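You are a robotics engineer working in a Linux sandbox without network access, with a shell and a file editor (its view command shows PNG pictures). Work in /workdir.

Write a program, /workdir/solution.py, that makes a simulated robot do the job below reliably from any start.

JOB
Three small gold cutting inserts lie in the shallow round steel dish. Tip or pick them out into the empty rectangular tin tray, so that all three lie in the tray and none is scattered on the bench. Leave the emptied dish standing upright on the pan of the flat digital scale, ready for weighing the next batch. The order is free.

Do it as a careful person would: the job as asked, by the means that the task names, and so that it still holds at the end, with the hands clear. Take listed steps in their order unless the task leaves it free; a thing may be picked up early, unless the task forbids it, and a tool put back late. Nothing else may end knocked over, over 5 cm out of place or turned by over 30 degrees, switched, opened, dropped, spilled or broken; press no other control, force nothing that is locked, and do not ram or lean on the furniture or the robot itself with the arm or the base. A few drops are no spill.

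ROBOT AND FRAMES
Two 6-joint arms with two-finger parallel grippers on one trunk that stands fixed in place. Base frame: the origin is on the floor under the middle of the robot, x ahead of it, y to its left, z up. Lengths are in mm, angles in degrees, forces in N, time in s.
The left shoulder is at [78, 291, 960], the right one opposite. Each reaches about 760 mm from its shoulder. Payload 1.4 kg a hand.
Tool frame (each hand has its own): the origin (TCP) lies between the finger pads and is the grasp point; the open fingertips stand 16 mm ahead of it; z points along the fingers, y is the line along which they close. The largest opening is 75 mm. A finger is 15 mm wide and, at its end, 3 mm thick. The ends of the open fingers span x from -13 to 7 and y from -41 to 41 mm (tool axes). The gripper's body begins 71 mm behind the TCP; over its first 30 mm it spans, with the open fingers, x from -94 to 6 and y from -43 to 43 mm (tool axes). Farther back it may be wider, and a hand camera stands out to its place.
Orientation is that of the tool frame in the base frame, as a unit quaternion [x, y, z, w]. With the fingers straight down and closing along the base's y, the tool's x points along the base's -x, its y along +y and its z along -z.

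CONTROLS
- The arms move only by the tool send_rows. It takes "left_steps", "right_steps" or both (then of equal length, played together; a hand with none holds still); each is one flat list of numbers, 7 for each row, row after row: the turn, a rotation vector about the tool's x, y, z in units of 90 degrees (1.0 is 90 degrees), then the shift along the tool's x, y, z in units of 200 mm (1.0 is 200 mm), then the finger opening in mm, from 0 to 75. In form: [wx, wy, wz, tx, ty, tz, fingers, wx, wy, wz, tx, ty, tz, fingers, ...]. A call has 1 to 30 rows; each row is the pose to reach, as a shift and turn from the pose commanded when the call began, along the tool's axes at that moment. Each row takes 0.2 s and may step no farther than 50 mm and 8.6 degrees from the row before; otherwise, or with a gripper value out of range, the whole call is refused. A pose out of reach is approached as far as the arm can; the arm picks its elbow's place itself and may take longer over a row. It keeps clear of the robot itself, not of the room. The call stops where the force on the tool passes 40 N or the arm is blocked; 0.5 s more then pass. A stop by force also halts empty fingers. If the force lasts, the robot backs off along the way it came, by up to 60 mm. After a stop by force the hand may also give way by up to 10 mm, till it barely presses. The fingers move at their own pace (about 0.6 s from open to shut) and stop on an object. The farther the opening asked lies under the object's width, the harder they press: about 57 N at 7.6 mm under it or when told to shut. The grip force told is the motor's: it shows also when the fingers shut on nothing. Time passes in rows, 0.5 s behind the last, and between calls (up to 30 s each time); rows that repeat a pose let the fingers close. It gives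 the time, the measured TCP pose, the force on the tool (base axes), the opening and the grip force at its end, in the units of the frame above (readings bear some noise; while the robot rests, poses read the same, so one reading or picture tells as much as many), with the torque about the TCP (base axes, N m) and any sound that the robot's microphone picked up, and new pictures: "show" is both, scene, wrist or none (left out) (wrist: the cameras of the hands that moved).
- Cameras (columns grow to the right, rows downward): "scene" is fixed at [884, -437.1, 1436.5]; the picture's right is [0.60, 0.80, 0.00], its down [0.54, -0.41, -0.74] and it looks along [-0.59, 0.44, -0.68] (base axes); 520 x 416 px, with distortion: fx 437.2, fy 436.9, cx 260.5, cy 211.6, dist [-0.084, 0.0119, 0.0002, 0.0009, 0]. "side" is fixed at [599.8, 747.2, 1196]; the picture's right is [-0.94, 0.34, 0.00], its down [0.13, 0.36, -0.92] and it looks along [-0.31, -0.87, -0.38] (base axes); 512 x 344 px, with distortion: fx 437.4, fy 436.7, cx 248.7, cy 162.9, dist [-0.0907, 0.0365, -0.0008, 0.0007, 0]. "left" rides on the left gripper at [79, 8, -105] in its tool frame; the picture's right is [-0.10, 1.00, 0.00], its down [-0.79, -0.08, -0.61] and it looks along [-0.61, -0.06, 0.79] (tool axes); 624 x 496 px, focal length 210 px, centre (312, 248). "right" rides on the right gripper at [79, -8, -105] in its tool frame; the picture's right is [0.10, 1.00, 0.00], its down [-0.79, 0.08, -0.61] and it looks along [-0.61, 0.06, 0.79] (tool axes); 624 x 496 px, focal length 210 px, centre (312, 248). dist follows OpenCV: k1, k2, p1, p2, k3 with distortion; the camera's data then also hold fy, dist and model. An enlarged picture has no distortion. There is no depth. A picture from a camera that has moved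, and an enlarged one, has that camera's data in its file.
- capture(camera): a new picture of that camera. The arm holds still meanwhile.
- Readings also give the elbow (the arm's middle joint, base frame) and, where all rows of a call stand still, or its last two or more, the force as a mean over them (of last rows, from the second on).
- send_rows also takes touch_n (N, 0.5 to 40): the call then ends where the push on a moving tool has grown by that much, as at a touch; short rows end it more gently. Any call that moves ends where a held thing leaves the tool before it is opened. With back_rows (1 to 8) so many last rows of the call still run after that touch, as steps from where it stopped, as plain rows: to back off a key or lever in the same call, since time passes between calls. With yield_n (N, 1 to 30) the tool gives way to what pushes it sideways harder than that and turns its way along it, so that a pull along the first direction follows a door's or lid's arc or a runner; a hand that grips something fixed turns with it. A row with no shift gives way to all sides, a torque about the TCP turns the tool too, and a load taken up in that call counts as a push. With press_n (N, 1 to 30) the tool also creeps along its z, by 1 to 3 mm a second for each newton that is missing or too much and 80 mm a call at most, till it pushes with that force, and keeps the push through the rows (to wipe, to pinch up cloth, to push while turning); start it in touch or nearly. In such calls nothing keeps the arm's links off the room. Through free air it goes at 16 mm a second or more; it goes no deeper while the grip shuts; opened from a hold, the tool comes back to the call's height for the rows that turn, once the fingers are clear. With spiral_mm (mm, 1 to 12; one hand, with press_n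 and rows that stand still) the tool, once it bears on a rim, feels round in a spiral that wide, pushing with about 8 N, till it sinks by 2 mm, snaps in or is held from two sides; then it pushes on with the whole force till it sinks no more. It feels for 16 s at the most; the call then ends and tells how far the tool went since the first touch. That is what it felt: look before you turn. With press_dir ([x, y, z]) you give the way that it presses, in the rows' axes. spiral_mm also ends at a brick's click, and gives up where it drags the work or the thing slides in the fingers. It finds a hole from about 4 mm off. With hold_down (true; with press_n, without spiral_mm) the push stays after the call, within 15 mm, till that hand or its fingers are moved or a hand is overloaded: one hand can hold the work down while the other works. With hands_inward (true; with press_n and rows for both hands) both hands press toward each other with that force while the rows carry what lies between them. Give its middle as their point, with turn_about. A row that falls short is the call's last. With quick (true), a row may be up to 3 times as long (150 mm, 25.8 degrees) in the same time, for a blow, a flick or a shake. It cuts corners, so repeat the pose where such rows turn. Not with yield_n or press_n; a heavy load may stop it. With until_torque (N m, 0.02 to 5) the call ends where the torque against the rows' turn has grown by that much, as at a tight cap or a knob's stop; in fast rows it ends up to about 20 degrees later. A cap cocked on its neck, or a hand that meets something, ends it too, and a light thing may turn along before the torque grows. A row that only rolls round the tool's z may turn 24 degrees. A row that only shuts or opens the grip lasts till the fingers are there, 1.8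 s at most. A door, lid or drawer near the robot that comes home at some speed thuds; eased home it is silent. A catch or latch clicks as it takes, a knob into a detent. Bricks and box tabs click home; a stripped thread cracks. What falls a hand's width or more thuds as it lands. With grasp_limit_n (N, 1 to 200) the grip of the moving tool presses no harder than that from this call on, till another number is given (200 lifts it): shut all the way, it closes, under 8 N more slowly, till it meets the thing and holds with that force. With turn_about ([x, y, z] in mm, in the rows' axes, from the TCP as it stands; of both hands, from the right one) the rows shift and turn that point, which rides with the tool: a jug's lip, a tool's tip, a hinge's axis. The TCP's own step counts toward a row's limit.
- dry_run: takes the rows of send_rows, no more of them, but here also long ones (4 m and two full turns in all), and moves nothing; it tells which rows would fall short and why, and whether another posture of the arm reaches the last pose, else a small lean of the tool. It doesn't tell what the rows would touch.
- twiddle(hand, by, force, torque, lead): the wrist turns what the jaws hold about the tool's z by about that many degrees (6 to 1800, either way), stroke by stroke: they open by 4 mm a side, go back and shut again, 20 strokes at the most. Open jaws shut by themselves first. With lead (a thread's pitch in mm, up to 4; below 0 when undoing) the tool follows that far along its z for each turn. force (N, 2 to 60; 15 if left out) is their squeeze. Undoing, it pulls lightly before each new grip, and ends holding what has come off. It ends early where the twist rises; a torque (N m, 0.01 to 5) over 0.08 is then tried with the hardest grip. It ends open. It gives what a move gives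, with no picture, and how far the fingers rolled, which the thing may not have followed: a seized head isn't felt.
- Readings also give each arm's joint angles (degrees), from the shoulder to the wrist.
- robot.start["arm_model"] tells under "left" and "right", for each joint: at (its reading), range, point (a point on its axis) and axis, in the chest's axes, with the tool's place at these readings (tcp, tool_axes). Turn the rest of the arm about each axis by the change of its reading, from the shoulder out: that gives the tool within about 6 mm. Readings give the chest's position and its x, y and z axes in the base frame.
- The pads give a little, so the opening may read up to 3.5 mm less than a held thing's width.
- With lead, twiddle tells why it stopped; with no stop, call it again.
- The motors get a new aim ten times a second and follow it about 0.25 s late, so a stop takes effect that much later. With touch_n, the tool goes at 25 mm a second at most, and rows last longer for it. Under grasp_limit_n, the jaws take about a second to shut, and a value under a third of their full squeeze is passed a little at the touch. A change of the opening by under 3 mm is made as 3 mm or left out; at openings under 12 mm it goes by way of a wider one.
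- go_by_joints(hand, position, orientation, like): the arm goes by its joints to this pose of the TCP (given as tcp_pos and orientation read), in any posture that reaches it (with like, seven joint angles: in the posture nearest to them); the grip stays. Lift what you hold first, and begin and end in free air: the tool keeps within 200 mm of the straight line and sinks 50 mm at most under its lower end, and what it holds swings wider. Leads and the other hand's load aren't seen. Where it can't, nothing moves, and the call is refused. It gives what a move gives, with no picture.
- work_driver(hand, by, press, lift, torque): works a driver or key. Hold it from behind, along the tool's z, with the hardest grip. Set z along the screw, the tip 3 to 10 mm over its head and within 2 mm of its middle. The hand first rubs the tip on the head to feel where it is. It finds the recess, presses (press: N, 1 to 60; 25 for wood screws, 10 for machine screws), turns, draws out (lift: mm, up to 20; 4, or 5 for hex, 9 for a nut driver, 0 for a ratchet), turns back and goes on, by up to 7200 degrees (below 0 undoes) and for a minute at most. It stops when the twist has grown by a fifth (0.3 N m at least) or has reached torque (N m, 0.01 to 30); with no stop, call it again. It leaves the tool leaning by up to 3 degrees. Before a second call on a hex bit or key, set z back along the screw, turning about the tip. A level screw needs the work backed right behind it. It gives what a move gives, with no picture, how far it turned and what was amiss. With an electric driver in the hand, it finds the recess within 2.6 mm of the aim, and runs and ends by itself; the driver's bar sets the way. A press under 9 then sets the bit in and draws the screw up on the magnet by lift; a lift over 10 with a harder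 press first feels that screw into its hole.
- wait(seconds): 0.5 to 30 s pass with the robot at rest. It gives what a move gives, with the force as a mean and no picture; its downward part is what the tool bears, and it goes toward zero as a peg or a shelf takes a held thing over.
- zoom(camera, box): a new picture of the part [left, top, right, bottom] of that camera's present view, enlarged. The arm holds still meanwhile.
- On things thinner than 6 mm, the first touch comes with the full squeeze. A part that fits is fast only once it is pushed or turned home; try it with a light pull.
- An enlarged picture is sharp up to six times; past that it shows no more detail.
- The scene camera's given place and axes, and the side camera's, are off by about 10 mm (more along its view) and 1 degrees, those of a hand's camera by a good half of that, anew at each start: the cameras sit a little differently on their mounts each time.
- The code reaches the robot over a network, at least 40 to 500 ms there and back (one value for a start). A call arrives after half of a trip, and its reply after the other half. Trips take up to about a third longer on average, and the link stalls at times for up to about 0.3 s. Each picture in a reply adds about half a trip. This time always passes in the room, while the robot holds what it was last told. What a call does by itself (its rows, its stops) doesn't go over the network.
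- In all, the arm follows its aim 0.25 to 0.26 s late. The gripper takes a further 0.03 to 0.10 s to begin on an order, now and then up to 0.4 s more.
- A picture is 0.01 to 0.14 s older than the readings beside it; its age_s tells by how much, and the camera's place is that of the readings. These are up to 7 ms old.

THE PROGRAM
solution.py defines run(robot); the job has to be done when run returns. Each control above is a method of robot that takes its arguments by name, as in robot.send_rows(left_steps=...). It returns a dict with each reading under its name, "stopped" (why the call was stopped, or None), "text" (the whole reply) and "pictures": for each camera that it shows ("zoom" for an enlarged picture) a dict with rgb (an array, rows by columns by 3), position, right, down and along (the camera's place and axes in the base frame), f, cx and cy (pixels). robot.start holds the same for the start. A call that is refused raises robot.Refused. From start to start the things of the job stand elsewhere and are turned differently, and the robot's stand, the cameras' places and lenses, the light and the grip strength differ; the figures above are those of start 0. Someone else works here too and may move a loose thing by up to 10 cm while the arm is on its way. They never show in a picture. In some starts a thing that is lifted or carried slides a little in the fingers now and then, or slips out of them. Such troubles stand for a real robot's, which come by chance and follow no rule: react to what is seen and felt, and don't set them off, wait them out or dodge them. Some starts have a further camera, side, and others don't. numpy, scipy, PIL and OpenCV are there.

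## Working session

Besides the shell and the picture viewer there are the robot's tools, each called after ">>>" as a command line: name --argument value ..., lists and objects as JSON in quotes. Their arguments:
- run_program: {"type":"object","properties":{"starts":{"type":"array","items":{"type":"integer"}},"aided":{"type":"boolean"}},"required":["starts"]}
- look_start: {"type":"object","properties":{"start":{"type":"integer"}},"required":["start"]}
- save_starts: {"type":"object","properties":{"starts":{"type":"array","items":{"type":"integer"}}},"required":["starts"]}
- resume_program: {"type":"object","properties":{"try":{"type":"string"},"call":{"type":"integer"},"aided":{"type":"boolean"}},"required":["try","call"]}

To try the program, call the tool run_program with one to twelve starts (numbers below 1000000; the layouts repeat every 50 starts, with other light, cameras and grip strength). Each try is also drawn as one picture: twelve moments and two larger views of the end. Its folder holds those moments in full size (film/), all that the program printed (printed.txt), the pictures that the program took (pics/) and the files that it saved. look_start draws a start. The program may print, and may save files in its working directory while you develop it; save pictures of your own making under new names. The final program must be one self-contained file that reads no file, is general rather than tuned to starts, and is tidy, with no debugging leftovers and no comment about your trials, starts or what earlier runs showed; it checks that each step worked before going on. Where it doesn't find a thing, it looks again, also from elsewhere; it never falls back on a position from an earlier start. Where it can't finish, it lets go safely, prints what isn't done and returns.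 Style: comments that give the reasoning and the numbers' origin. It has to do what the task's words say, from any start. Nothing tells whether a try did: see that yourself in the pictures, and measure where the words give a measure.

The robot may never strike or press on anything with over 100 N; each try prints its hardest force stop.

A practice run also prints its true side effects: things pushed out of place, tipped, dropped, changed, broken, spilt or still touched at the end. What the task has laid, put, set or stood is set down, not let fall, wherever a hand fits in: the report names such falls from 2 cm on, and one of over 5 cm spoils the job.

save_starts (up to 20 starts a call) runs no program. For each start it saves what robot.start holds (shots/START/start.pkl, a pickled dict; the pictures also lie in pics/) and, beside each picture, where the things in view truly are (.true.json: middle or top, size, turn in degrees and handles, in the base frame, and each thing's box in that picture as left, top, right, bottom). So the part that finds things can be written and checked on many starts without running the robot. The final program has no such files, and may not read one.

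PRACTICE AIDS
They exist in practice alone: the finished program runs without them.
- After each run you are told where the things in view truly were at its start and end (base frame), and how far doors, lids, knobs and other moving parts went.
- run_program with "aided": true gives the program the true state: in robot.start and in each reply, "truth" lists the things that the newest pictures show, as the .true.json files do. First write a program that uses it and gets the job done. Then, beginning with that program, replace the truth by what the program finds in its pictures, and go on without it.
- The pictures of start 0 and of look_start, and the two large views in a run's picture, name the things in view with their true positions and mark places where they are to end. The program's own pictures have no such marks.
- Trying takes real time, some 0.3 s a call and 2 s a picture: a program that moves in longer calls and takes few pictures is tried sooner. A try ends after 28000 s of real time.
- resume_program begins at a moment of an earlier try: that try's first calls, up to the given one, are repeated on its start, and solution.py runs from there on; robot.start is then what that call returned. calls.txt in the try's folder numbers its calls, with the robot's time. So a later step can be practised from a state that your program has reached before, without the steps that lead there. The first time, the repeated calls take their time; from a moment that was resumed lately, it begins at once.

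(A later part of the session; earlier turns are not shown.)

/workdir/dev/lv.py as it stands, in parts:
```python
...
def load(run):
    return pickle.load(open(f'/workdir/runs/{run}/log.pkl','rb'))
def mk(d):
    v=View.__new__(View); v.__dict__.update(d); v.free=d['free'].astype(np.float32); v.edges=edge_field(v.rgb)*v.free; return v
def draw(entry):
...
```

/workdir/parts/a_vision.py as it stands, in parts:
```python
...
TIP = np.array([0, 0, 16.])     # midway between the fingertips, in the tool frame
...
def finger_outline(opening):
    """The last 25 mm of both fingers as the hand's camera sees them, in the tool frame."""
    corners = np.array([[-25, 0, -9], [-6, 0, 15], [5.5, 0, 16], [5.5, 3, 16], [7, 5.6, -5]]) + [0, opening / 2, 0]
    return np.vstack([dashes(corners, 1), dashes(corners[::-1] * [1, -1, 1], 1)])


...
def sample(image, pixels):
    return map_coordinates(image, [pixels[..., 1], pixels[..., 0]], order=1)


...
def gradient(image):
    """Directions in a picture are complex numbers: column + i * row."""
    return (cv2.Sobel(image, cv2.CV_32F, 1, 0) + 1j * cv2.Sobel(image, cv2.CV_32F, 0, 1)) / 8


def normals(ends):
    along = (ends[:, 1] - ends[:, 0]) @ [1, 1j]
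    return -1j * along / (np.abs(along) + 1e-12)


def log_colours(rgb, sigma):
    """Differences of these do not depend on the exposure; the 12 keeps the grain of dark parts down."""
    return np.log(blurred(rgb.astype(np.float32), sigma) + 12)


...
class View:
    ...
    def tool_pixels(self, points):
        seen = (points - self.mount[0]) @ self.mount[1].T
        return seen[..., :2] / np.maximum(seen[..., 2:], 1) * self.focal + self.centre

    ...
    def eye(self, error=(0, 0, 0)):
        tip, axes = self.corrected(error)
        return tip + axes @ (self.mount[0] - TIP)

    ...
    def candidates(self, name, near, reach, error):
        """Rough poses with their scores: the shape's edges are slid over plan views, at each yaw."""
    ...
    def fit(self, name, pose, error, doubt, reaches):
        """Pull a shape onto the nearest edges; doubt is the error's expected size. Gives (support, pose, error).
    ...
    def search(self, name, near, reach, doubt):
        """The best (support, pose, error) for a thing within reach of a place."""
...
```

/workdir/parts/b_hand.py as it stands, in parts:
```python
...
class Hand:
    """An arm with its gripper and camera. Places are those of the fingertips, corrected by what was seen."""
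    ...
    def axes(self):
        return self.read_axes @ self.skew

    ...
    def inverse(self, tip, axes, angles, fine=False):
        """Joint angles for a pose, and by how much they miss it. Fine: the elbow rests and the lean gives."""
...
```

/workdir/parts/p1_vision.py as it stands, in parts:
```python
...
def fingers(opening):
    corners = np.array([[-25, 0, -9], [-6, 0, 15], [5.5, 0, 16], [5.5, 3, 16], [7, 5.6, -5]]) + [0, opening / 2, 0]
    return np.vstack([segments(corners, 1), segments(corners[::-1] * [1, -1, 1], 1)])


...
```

View /workdir/view/a.png

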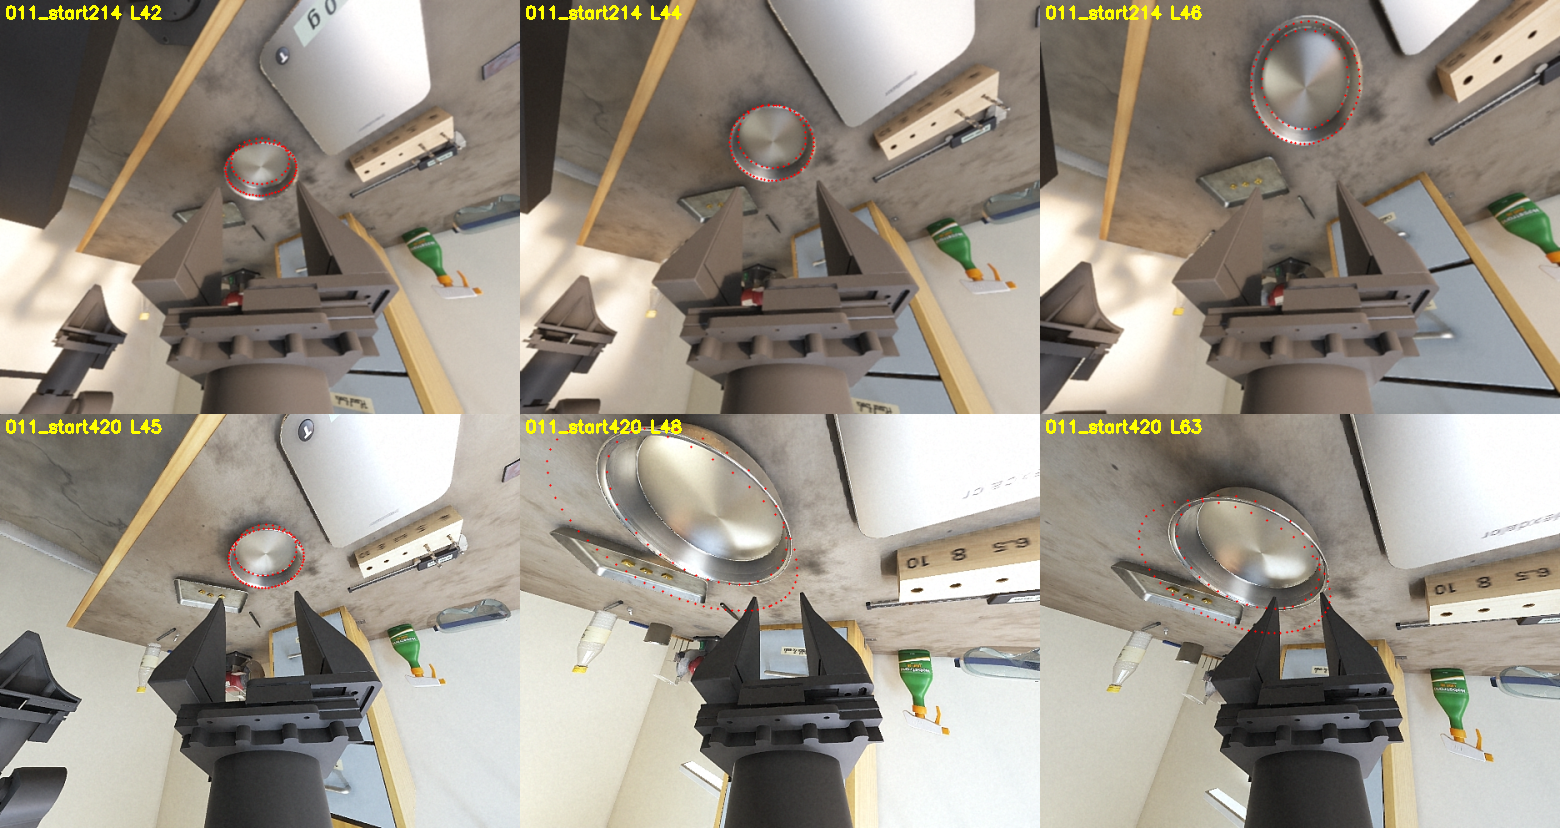

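```bash
cd /workdir && ls runs/011_start420/pics | tail -30 | tr '\n' ' '; python3 - <<'EOF'
import sys,pickle,json,glob
sys.path.insert(0,'dev'); sys.path.insert(0,'parts')
from lv import *
np.set_printoptions(precision=2,suppress=True,linewidth=200)
L=load('011_start420')
for k in (45,47,48,53,58,63):
    v=mk(L[k][1]); print(k,'eye',v.eye(),'along',v.axes@v.mount[1][2], 'tip',v.tip)
for f in sorted(glob.glob('runs/011_start420/pics/*left.json')):
    j=json.load(open(f)); print(f[-14:],j['position'],j['along'],j.get('age_s'))
EOF
```

```text
155_left.json 155_left.png 157_left.json 157_left.png 160_left.json 160_left.png 162_left.json 162_left.png 164_left.json 164_left.png 166_left.json 166_left.png 169_left.json 169_left.png 171_left.json 171_left.png 173_left.json 173_left.png 175_left.json 175_left.png 178_left.json 178_left.png 180_left.json 180_left.png 182_left.json 182_left.png 184_left.json 184_left.png 187_left.json 187_left.png 45 eye [ 337.28   88.47 1093.7 ] along [ 0.62 -0.57 -0.54] tip [422.32   9.59 999.75]
47 eye [ 268.07  224.64 1092.21] along [ 0.75 -0.38 -0.54] tip [370.89 172.91 997.15]
48 eye [455.96  81.84 907.43] along [ 0.72 -0.57 -0.4 ] tip [554.95  -0.86 832.3 ]
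53 eye [446.34  75.92 917.24] along [ 0.69 -0.59 -0.42] tip [540.75  -9.37 839.17]
58 eye [438.56  78.36 903.  ] along [ 0.66 -0.58 -0.48] tip [527.53  -4.89 816.77]
63 eye [436.28  79.01 909.7 ] along [ 0.65 -0.58 -0.49] tip [524.16  -4.21 822.34]
/000_left.json [234.4, 124.4, 1084.0] [0.6129, -0.0662, -0.7873] 0.029
/152_left.json [335.9, 88.6, 1087.1] [0.6197, -0.5728, -0.5366] 0.039
/153_left.json [335.9, 88.6, 1087.1] [0.6197, -0.5728, -0.5365] 0.024
/155_left.json [216.6, 269.0, 1091.8] [0.772, -0.2649, -0.5776] 0.029
/157_left.json [272.8, 220.0, 1089.0] [0.714, -0.3463, -0.6085] 0.05
/160_left.json [459.6, 76.7, 899.4] [0.6795, -0.5478, -0.4881] 0.037
/162_left.json [339.9, 89.0, 1087.5] [0.5947, -0.5241, -0.6096] 0.024
/164_left.json [277.1, 219.9, 1089.7] [0.7337, -0.343, -0.5864] 0.05
/166_left.json [276.4, 222.1, 1090.2] [0.7302, -0.3337, -0.5963] 0.024
/169_left.json [449.7, 70.6, 908.8] [0.6519, -0.5661, -0.5046] 0.053
/171_left.json [326.5, 88.2, 1083.3] [0.5786, -0.5391, -0.6121] 0.043
/173_left.json [277.8, 220.9, 1089.6] [0.7298, -0.3343, -0.5963] 0.042
/175_left.json [277.9, 220.9, 1089.6] [0.7291, -0.3357, -0.5963] 0.052
/178_left.json [442.7, 72.7, 899.1] [0.6236, -0.5537, -0.5518] 0.038
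/180_left.json [327.2, 86.2, 1084.1] [0.5781, -0.5352, -0.6159] 0.052
/182_left.json [279.2, 220.0, 1088.0] [0.7277, -0.3385, -0.5965] 0.028
/184_left.json [278.1, 221.4, 1088.6] [0.7254, -0.3392, -0.5989] 0.042
/187_left.json [443.0, 72.6, 905.8] [0.6243, -0.5606, -0.5441] 0.055
```

```bash
cd /workdir && python3 - <<'EOF'
import sys,pickle,json,glob
sys.path.insert(0,'dev'); sys.path.insert(0,'parts')
from lv import *
np.set_printoptions(precision=2,suppress=True,linewidth=200)
L=load('011_start420'); ims=[]
for k in (48,58,63):
    n,d,a,r=L[k]; v=mk(d)
    ims.append(draw((n,d,a,(0,a[1],np.zeros(3)))))
    r2=v.search('dish',a[1],130,(10,10,30)); print(r2)
    ims.append(draw((n,d,a,r2)))
cv2.imwrite('view/a.png',np.vstack([np.hstack(ims[0::2]),np.hstack(ims[1::2])])[...,::-1])
EOF
ls runs/011_start420/film
```

```text
(np.float64(0.7226032033276545), array([495.31, -46.71, 780.  ,  -2.45]), array([-0.52,  1.37, 33.9 ]))
(np.float64(0.8489650717188668), array([506.54, -52.14, 780.  ,   0.78]), array([-2.49, -3.55, 26.33]))
(np.float64(0.8224140720709883), array([502.81, -50.13, 780.  ,   4.31]), array([-4.65, -4.05, 27.63]))
00_0s.png
01_19s.png
02_35s.png
03_52s.png
04_71s.png
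05_89s.png
06_100s.png
07_121s.png
08_142s.png
09_169s.png
10_206s.png
11_233s.png
```

View /workdir/view/a.png

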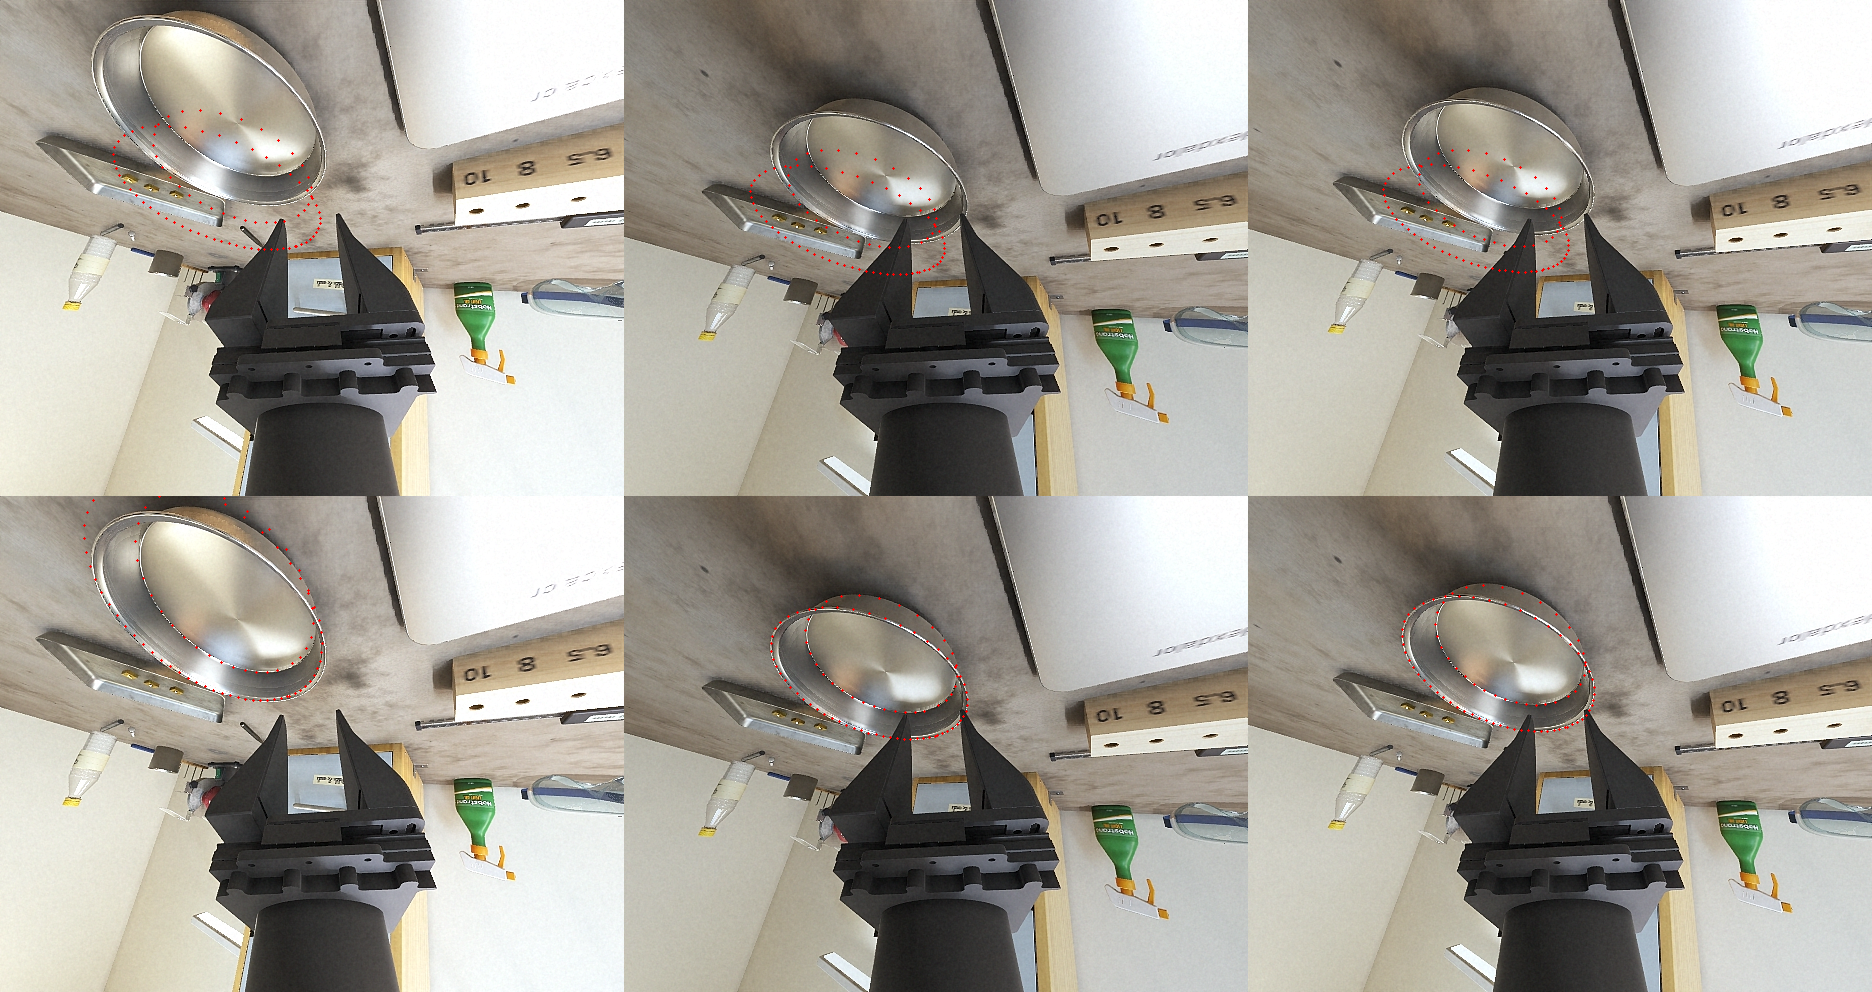

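```bash
cd /workdir && python3 - <<'EOF'
import sys,pickle,json,glob
sys.path.insert(0,'dev'); sys.path.insert(0,'parts')
from lv import *
np.set_printoptions(precision=2,suppress=True,linewidth=200)
L=load('011_start420'); ims=[]
for k in (48,58,63):
    n,d,a,r=L[k]; v=mk(d); fits=[]
    for dz in (0,10,20,30):
      for ta in (-10,-5,0,5,10):
        for tb in (-10,-5,0,5,10):
          e=np.array([ta,tb,dz],float)
          c=sorted(v.candidates('dish',a[1],100,e),key=lambda c:-c[0])[:1]
          for sc,p,e in c: fits.append(v.fit('dish',p,e,(15,15,40),(10,7,5,3,2,1.5)))
    fits.sort(key=lambda f:-f[0])
    for f in fits[:6]: print(k,round(f[0],2),f[1],f[2])
    ims.append(draw((n,d,a,fits[0])))
cv2.imwrite('view/a.png',np.hstack(ims)[...,::-1])
EOF
```

```text
48 0.82 [505.44 -51.31 780.     4.23] [-2.12 -3.03 36.42]
48 0.82 [505.19 -51.94 780.     2.81] [-2.08 -2.73 37.14]
48 0.81 [506.14 -51.47 780.     2.83] [-2.43 -3.4  35.79]
48 0.8 [504.23 -52.99 780.     3.5 ] [-2.61 -2.08 36.02]
48 0.8 [505.27 -53.03 780.     3.67] [-2.42 -2.84 36.28]
48 0.79 [506.18 -53.07 780.     3.14] [-2.59 -3.36 35.75]
58 0.85 [506.9  -52.5  780.     7.18] [-2.02 -3.69 27.63]
58 0.85 [506.58 -52.88 780.     1.41] [-2.12 -3.44 27.49]
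58 0.85 [506.9  -52.44 780.     2.7 ] [-2.22 -3.39 27.25]
58 0.84 [506.73 -52.43 780.     0.87] [-2.16 -3.79 27.3 ]
58 0.84 [507.3  -53.37 780.     3.67] [-1.67 -3.3  28.93]
58 0.84 [506.64 -52.54 780.     1.37] [-2.44 -3.75 26.79]
63 0.83 [503.15 -51.64 780.     0.93] [-2.81 -3.77 32.24]
63 0.82 [503.14 -51.38 780.     1.48] [-2.97 -3.87 31.75]
63 0.82 [503.07 -50.77 780.     1.34] [-2.93 -4.06 31.25]
63 0.82 [503.37 -51.13 780.     4.55] [-2.83 -4.17 31.88]
63 0.82 [502.84 -50.31 780.     0.99] [-3.51 -4.05 29.7 ]
63 0.82 [502.84 -52.91 780.     2.37] [-2.92 -3.28 32.73]
```

View /workdir/view/a.png

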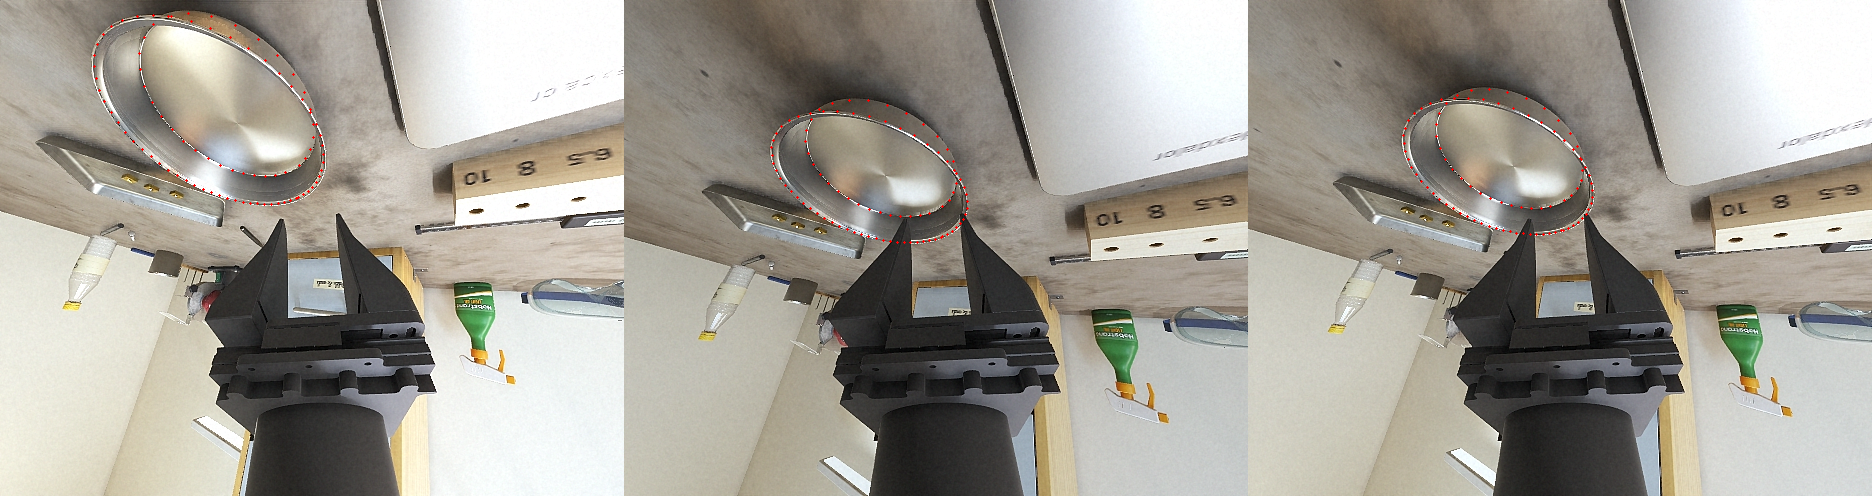

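```bash
cd /workdir && python3 - <<'EOF'
import sys,pickle,json,glob
sys.path.insert(0,'dev'); sys.path.insert(0,'parts')
from lv import *
np.set_printoptions(precision=1,suppress=True,linewidth=200)
st=pickle.load(open('shots/0/start.pkl','rb'))
class R: start=st
h=Hand(R,'left')
for run in ('011_start420','011_start369'):
  print(run)
  for f in sorted(glob.glob(f'runs/{run}/pics/*left.json'))[:22]:
    j=json.load(open(f)); C=np.array([j['right'],j['down'],j['along']])
    axes=Rotation.from_matrix(C.T@h.mount[1]).as_matrix(); tip=np.array(j['position'])-axes@(h.mount[0]-TIP)
    a=h.home.copy()
    a,m=h.inverse(tip,axes,np.array([27,45,70,35,83,8.]))
    print(f[-14:],tip,a,round(m,1))
EOF
cat runs/011_start420/pics/160_left.json
```

```text
011_start420
/000_left.json [315.2 116.1 962.4] [31.7 17.2 85.  77.5 90.1 31. ] 0.0
/152_left.json [422.5   9.7 999.6] [38.6 37.9 45.6 76.7 89.8 -0. ] 0.0
/153_left.json [422.5   9.7 999.6] [38.6 37.9 45.6 76.7 89.8 -0. ] 0.0
/155_left.json [323.4 233.2 998.6] [ 14.1  -6.7 102.6  67.1  89.6  -0.6] 0.0
/157_left.json [371.3 173.4 991.5] [22.7  9.2 87.7 68.2 91.1 -0.1] 0.0
/160_left.json [553.8  -0.6 818.6] [28.4 72.6 26.  61.4 81.2  1.9] 15.5
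/162_left.json [422.3  17.8 989.9] [38.4 44.5 35.7 85.  91.2  0. ] 0.0
/164_left.json [378.7 173.7 995.3] [22.4  9.2 87.  67.3 91.4  0. ] 0.0
/166_left.json [377.4 177.3 994.4] [22.   9.3 87.  67.9 91.6 -0. ] 0.0
/169_left.json [539.9  -9.1 825.7] [29.9 71.4 26.  63.2 81.3  1.1] 11.3
/171_left.json [406.7  15.  985.4] [40.1 39.4 45.8 80.2 91.5 -0.3] 0.0
/173_left.json [378.8 176.  993.8] [22.1  9.7 86.7 67.8 91.6  0.1] 0.0
/175_left.json [378.7 175.7 993.8] [22.1  9.7 86.7 67.9 91.5  0.1] 0.0
/178_left.json [528.3  -4.9 809.5] [30.2 72.4 26.  64.3 81.3  1. ] 2.8
/180_left.json [407.3  13.6 985.6] [40.2 40.5 43.8 81.4 91.7 -0.1] 0.0
/182_left.json [379.9 174.5 992.2] [22.3 10.  86.7 67.5 91.6 -0.1] 0.0
/184_left.json [378.4 175.7 992.5] [22.   9.8 86.9 67.8 91.2 -0.1] 0.0
/187_left.json [528.8  -6.  817.2] [30.1 72.1 26.  65.2 80.9  1. ] 10.2
011_start369
/000_left.json [262.1  73.4 962.3] [42.4 13.5 89.9 76.4 89.5 42. ] 0.0
/135_left.json [421.7  12.3 999.1] [38.4 36.9 47.4 75.8 89.8  0.1] 0.0
/136_left.json [421.7  12.3 999.1] [38.4 36.9 47.4 75.8 89.8  0.1] 0.0
/139_left.json [321.7 233.2 998.4] [ 12.5  -8.4 104.3  65.8  87.   -1.1] 0.0
/141_left.json [378.3 176.5 994.7] [20.4  8.1 88.6 66.1 88.3 -0.4] 0.0
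/143_left.json [566.9  -7.4 842.5] [27.7 66.7 32.  53.7 78.8  2.1] 0.0
/147_left.json [563.8  -8.4 803.3] [27.8 69.8 34.2 50.4 78.5  1.6] 0.0
/150_left.json [553.7  -1.7 819.1] [27.8 67.5 34.6 54.2 78.9  2.1] 0.0
/152_left.json [545.    4.4 806. ] [25.2 74.3 26.  62.1 71.4  3.5] 11.0
/155_left.json [465.3 193.8 813.3] [ 5.3 33.7 98.5 31.7 67.7 -0.9] 0.0
/156_left.json [465.2 194.  813.2] [ 5.3 33.7 98.5 31.7 67.8 -0.9] 0.0
/168_left.json [395.8 256.3 997. ] [ 6.6  6.  90.6 64.7 88.2 -1. ] 0.0
/170_left.json [378.  261.5 996.9] [ 6.4  2.5 94.3 65.  89.  -0.5] 0.0
/173_left.json [415.5 304.1 992.8] [-1.1 11.2 85.3 66.3 89.1 -0.5] 0.0
/175_left.json [322.6 234.2 995.2] [ 13.5  -7.7 104.3  65.8  89.   -0.8] 0.0
/177_left.json [420.5 300.5 993.2] [-0.5 12.1 84.2 66.2 89.  -0.6] 0.0
/179_left.json [423.9 175.8 993.5] [18.5 17.7 77.  67.8 89.1 -0.5] 0.0
/182_left.json [421.4 303.7 995.4] [-1.2 11.1 85.  65.2 88.6 -0.6] 0.0
/184_left.json [287.9 286.1 996.6] [  2.4  -7.7 103.5  75.8  88.5  -0.8] 0.0
/186_left.json [419.  300.8 995.8] [-0.8 10.9 85.2 65.6 88.5 -0.6] 0.0
/188_left.json [528.1 303.3 857.6] [-4.8 39.3 76.5 47.1 78.  -2.4] 0.0
/192_left.json [526.9 308.7 822.4] [-5.7 44.2 76.  45.6 77.  -3.8] 0.0
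{"position": [459.6, 76.7, 899.4], "right": [0.571, 0.8125, -0.1171], "down": [0.4607, -0.1992, 0.8649], "along": [0.6795, -0.5478, -0.4881], "f": 210.3, "cx": 312.0, "cy": 248.0, "age_s": 0.037}
```

View /workdir/runs/011_start420/film.png

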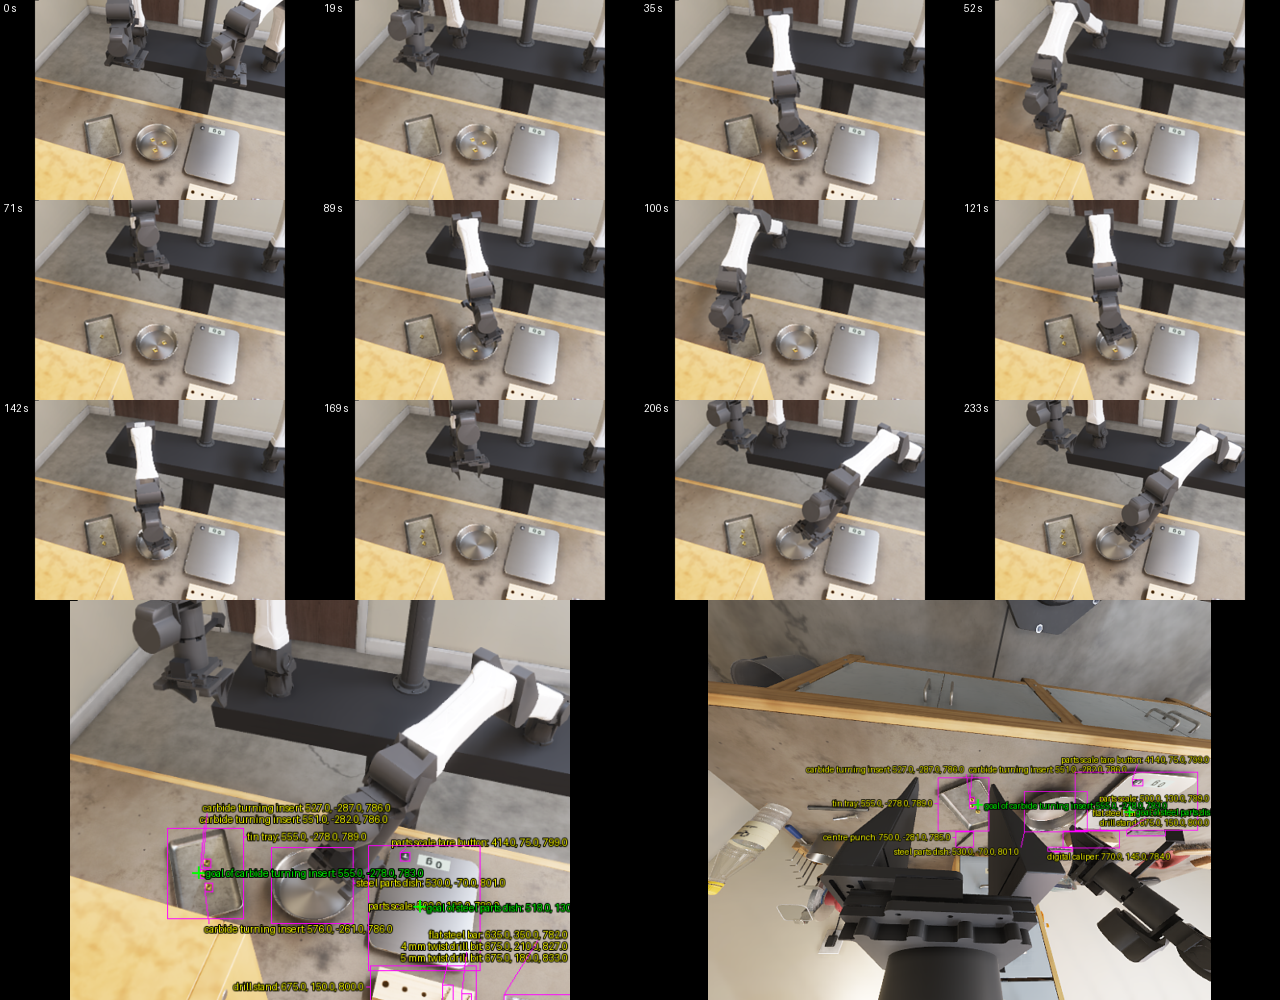

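```bash
cd /workdir && cat > dev/cal.py <<'EOF'
import sys,pickle,json,glob,time
sys.path.insert(0,'dev'); sys.path.insert(0,'parts')
from lv import *
np.set_printoptions(precision=1,suppress=True,linewidth=200)
def place(v,mode,nominal):
    fingers,(pl,axes)=finger_outline(v.opening),v.mount
    v.mount=(nominal,axes); pl=nominal
    normal,best=normals(v.tool_pixels(fingers)),np.zeros(3)
    for span,step,sigma in ((16,1,1.2),(1.5,0.25,0.7)):
        ticks=np.arange(-span,span+step/2,step)
        shifts=best+np.stack(np.meshgrid(ticks,ticks,2*ticks[abs(ticks)<0.7*span]),-1).reshape(-1,3)@axes
        slope=gradient(log_colours(v.rgb,sigma).mean(2))
        px=v.tool_pixels(fingers[:,0]-shifts[:,None])
        g=sample(slope,px)/normal
        if mode=='signed': sc=(g.real/(np.abs(g.real)+0.06)).mean(1)
        elif mode=='uns': sc=((g*g).real/(np.abs(g)*(np.abs(g)+0.03)+1e-9)).mean(1)
        elif mode=='mix':
            sc=((g*g).real/(np.abs(g)*(np.abs(g)+0.03)+1e-9)*np.where(g.real>0,1,0.6)).mean(1)
        best=shifts[sc.argmax()]
    return pl+best, sc.max()
for run in sorted(glob.glob('runs/01[01]*')):
    L=load(run[5:])
    for side in (-1,1):
        ent=[e for e in L if e[0] in('search','camera_place') and abs(e[1]['opening']-60)<1.5 and e[1]['focal']<215 and np.sign(e[1]['mount'][1][0,0])==-side]
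        for e in ent[:(6 if '214' in run and side==1 else 2)*2:2]:
            out=[]
            for mode in ('signed','uns','mix'):
                p,s=place(mk(e[1]),mode,np.array([79,8*side,-105.])); out.append(f'{p} {s:.2f}')
            print(run[5:],side,*out,sep=' | ')
EOF
python3 dev/cal.py
```

```text
010_start0 | -1 | [  83.9   -9.5 -100.5] 0.87 | [ 83.4  -9.4 -99. ] 0.87 | [ 83.7  -9.5 -99.4] 0.87
010_start0 | -1 | [ 83.8  -9.5 -99.9] 0.85 | [ 83.8  -9.5 -99.9] 0.89 | [ 83.8  -9.5 -99.9] 0.89
010_start0 | 1 | [  75.3    3.6 -100.6] 0.81 | [  75.2    3.6 -101.3] 0.86 | [  75.2    3.6 -101.3] 0.86
010_start0 | 1 | [  75.3    3.6 -100.6] 0.79 | [  75.2    3.6 -100. ] 0.81 | [  75.2    3.6 -100. ] 0.81
010_start10 | -1 | [ 77.   -9.6 -96.9] 0.83 | [ 76.5  -9.5 -96.7] 0.84 | [ 76.5  -9.5 -96.7] 0.85
010_start10 | -1 | [ 76.7  -9.5 -96.5] 0.87 | [ 76.1  -9.5 -97. ] 0.88 | [ 76.3  -9.5 -96.8] 0.88
010_start10 | 1 | [  83.5    7.4 -104.1] 0.79 | [  83.6    7.2 -104.7] 0.82 | [  83.6    7.2 -104.7] 0.82
010_start10 | 1 | [  83.5    7.4 -104.1] 0.81 | [  83.2    7.4 -103.7] 0.84 | [  83.2    7.4 -103.7] 0.84
010_start3 | -1 | [ 73.4 -14.5 -93.7] 0.86 | [ 73.2 -14.7 -93.8] 0.89 | [ 73.2 -14.7 -93.8] 0.89
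010_start3 | -1 | [ 73.2 -14.5 -93.8] 0.83 | [ 73.2 -14.5 -93.8] 0.87 | [ 73.2 -14.5 -93.8] 0.87
010_start3 | 1 | [ 72.4  12.4 -97.1] 0.80 | [ 72.1  12.6 -96.7] 0.84 | [ 72.1  12.6 -96.7] 0.84
010_start3 | 1 | [ 72.4  12.4 -97.1] 0.81 | [ 72.2  12.4 -97.2] 0.86 | [ 72.2  12.4 -97.2] 0.86
011_start111 | -1 | [  84.3  -10.3 -100.7] 0.85 | [  84.1  -10.5 -100.9] 0.88 | [  84.1  -10.5 -100.9] 0.88
011_start111 | -1 | [  84.6  -10.3 -101.1] 0.81 | [  84.1  -10.3 -100.9] 0.86 | [  84.1  -10.3 -100.9] 0.86
011_start111 | 1 | [  72.    14.8 -101. ] 0.85 | [  72.    14.6 -100.4] 0.87 | [  72.    14.6 -100.4] 0.87
011_start111 | 1 | [  72.    14.8 -101. ] 0.85 | [  72.    14.8 -101. ] 0.87 | [  72.    14.8 -101. ] 0.87
011_start214 | -1 | [  79.7   -4.8 -104.7] 0.78 | [  78.7   -4.7 -103. ] 0.78 | [  79.7   -4.8 -102.2] 0.79
011_start214 | -1 | [  79.6   -4.8 -104.1] 0.83 | [  79.5   -4.8 -104.8] 0.87 | [  79.5   -4.8 -104.8] 0.87
011_start214 | 1 | [  86.9    4.8 -122.5] 0.42 | [  74.3    8.5 -100.3] 0.57 | [  74.4    8.8 -100.9] 0.50
011_start214 | 1 | [  96.9    4.7 -109.2] 0.41 | [ 74.9   8.4 -98.6] 0.53 | [ 74.9   8.4 -98.6] 0.49
011_start214 | 1 | [  87.4    5.6 -115.1] 0.39 | [ 75.1   8.6 -99.7] 0.51 | [ 75.1   8.6 -99.7] 0.47
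011_start214 | 1 | [  92.4    6.  -101.1] 0.44 | [  73.6    8.7 -101.5] 0.65 | [  73.6    8.7 -101.5] 0.60
011_start214 | 1 | [ 83.5   8.7 -87.6] 0.44 | [ 74.3   8.8 -99.1] 0.57 | [ 81.6   9.  -89.7] 0.49
011_start214 | 1 | [  89.2    3.7 -127.8] 0.43 | [  74.7    8.6 -100. ] 0.61 | [  73.1    8.9 -100. ] 0.54
011_start265 | -1 | [  83.9   -9.  -104.9] 0.86 | [  83.6   -9.  -105.8] 0.88 | [  83.6   -9.  -105.8] 0.88
011_start265 | -1 | [  83.7   -9.  -105.1] 0.83 | [  83.5   -8.9 -105.2] 0.87 | [  83.5   -8.9 -105.2] 0.87
011_start265 | 1 | [  80.3    6.6 -104.1] 0.81 | [  80.     6.6 -103.7] 0.84 | [  80.     6.6 -103.7] 0.84
011_start265 | 1 | [  80.2    6.6 -103.5] 0.82 | [  79.9    6.6 -103.1] 0.84 | [  79.9    6.6 -103.1] 0.84
011_start318 | -1 | [ 73.2  -9.9 -88.4] 0.86 | [ 73.   -9.9 -88.6] 0.89 | [ 73.   -9.9 -88.6] 0.89
011_start318 | -1 | [ 73.2  -9.9 -88.4] 0.86 | [ 73.2  -9.9 -88.4] 0.89 | [ 73.2  -9.9 -88.4] 0.89
011_start318 | 1 | [  78.2    8.7 -106.9] 0.79 | [  78.1    8.7 -106.3] 0.80 | [  78.1    8.7 -106.3] 0.80
011_start318 | 1 | [  78.1    8.7 -106.3] 0.81 | [  77.7    8.6 -106.6] 0.84 | [  77.7    8.6 -106.6] 0.84
011_start369 | -1 | [  81.6   -8.5 -101.1] 0.86 | [  81.2   -8.5 -101.4] 0.89 | [  81.2   -8.5 -101.4] 0.89
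011_start369 | -1 | [  81.6   -8.5 -101.1] 0.83 | [  80.9   -8.4 -101. ] 0.84 | [  80.9   -8.4 -101. ] 0.84
011_start369 | 1 | [ 70.9  12.2 -99.6] 0.84 | [ 70.6  11.9 -99.2] 0.88 | [ 70.6  11.9 -99.2] 0.88
011_start369 | 1 | [ 70.9  12.2 -99.6] 0.84 | [ 70.5  11.9 -98.6] 0.86 | [ 70.5  11.9 -98.6] 0.86
011_start420 | -1 | [  79.    -3.7 -102.8] 0.86 | [  78.9   -3.7 -103.5] 0.89 | [  78.9   -3.7 -103.5] 0.89
011_start420 | -1 | [  79.1   -3.7 -103.4] 0.84 | [  78.7   -3.7 -102.4] 0.85 | [  78.2   -3.6 -102.2] 0.85
011_start420 | 1 | [  76.8    8.5 -111.7] 0.86 | [  76.7    8.5 -111.8] 0.88 | [  76.7    8.5 -111.8] 0.88
011_start420 | 1 | [  76.7    8.5 -111.1] 0.85 | [  76.5    8.5 -111.3] 0.88 | [  76.5    8.5 -111.3] 0.88
011_start59 | -1 | [  75.9   -7.9 -101. ] 0.86 | [  75.8   -8.2 -101.8] 0.89 | [  75.8   -8.2 -101.8] 0.89
011_start59 | -1 | [  76.    -8.  -101.6] 0.84 | [  75.6   -8.2 -101.9] 0.88 | [  75.6   -8.2 -101.9] 0.88
011_start59 | 1 | [ 67.8   6.9 -96.6] 0.82 | [ 67.9   6.7 -96.6] 0.85 | [ 67.9   6.7 -96.6] 0.85
011_start59 | 1 | [ 67.8   6.9 -96.6] 0.81 | [ 67.5   6.6 -96.2] 0.82 | [ 67.5   6.6 -96.2] 0.82
```

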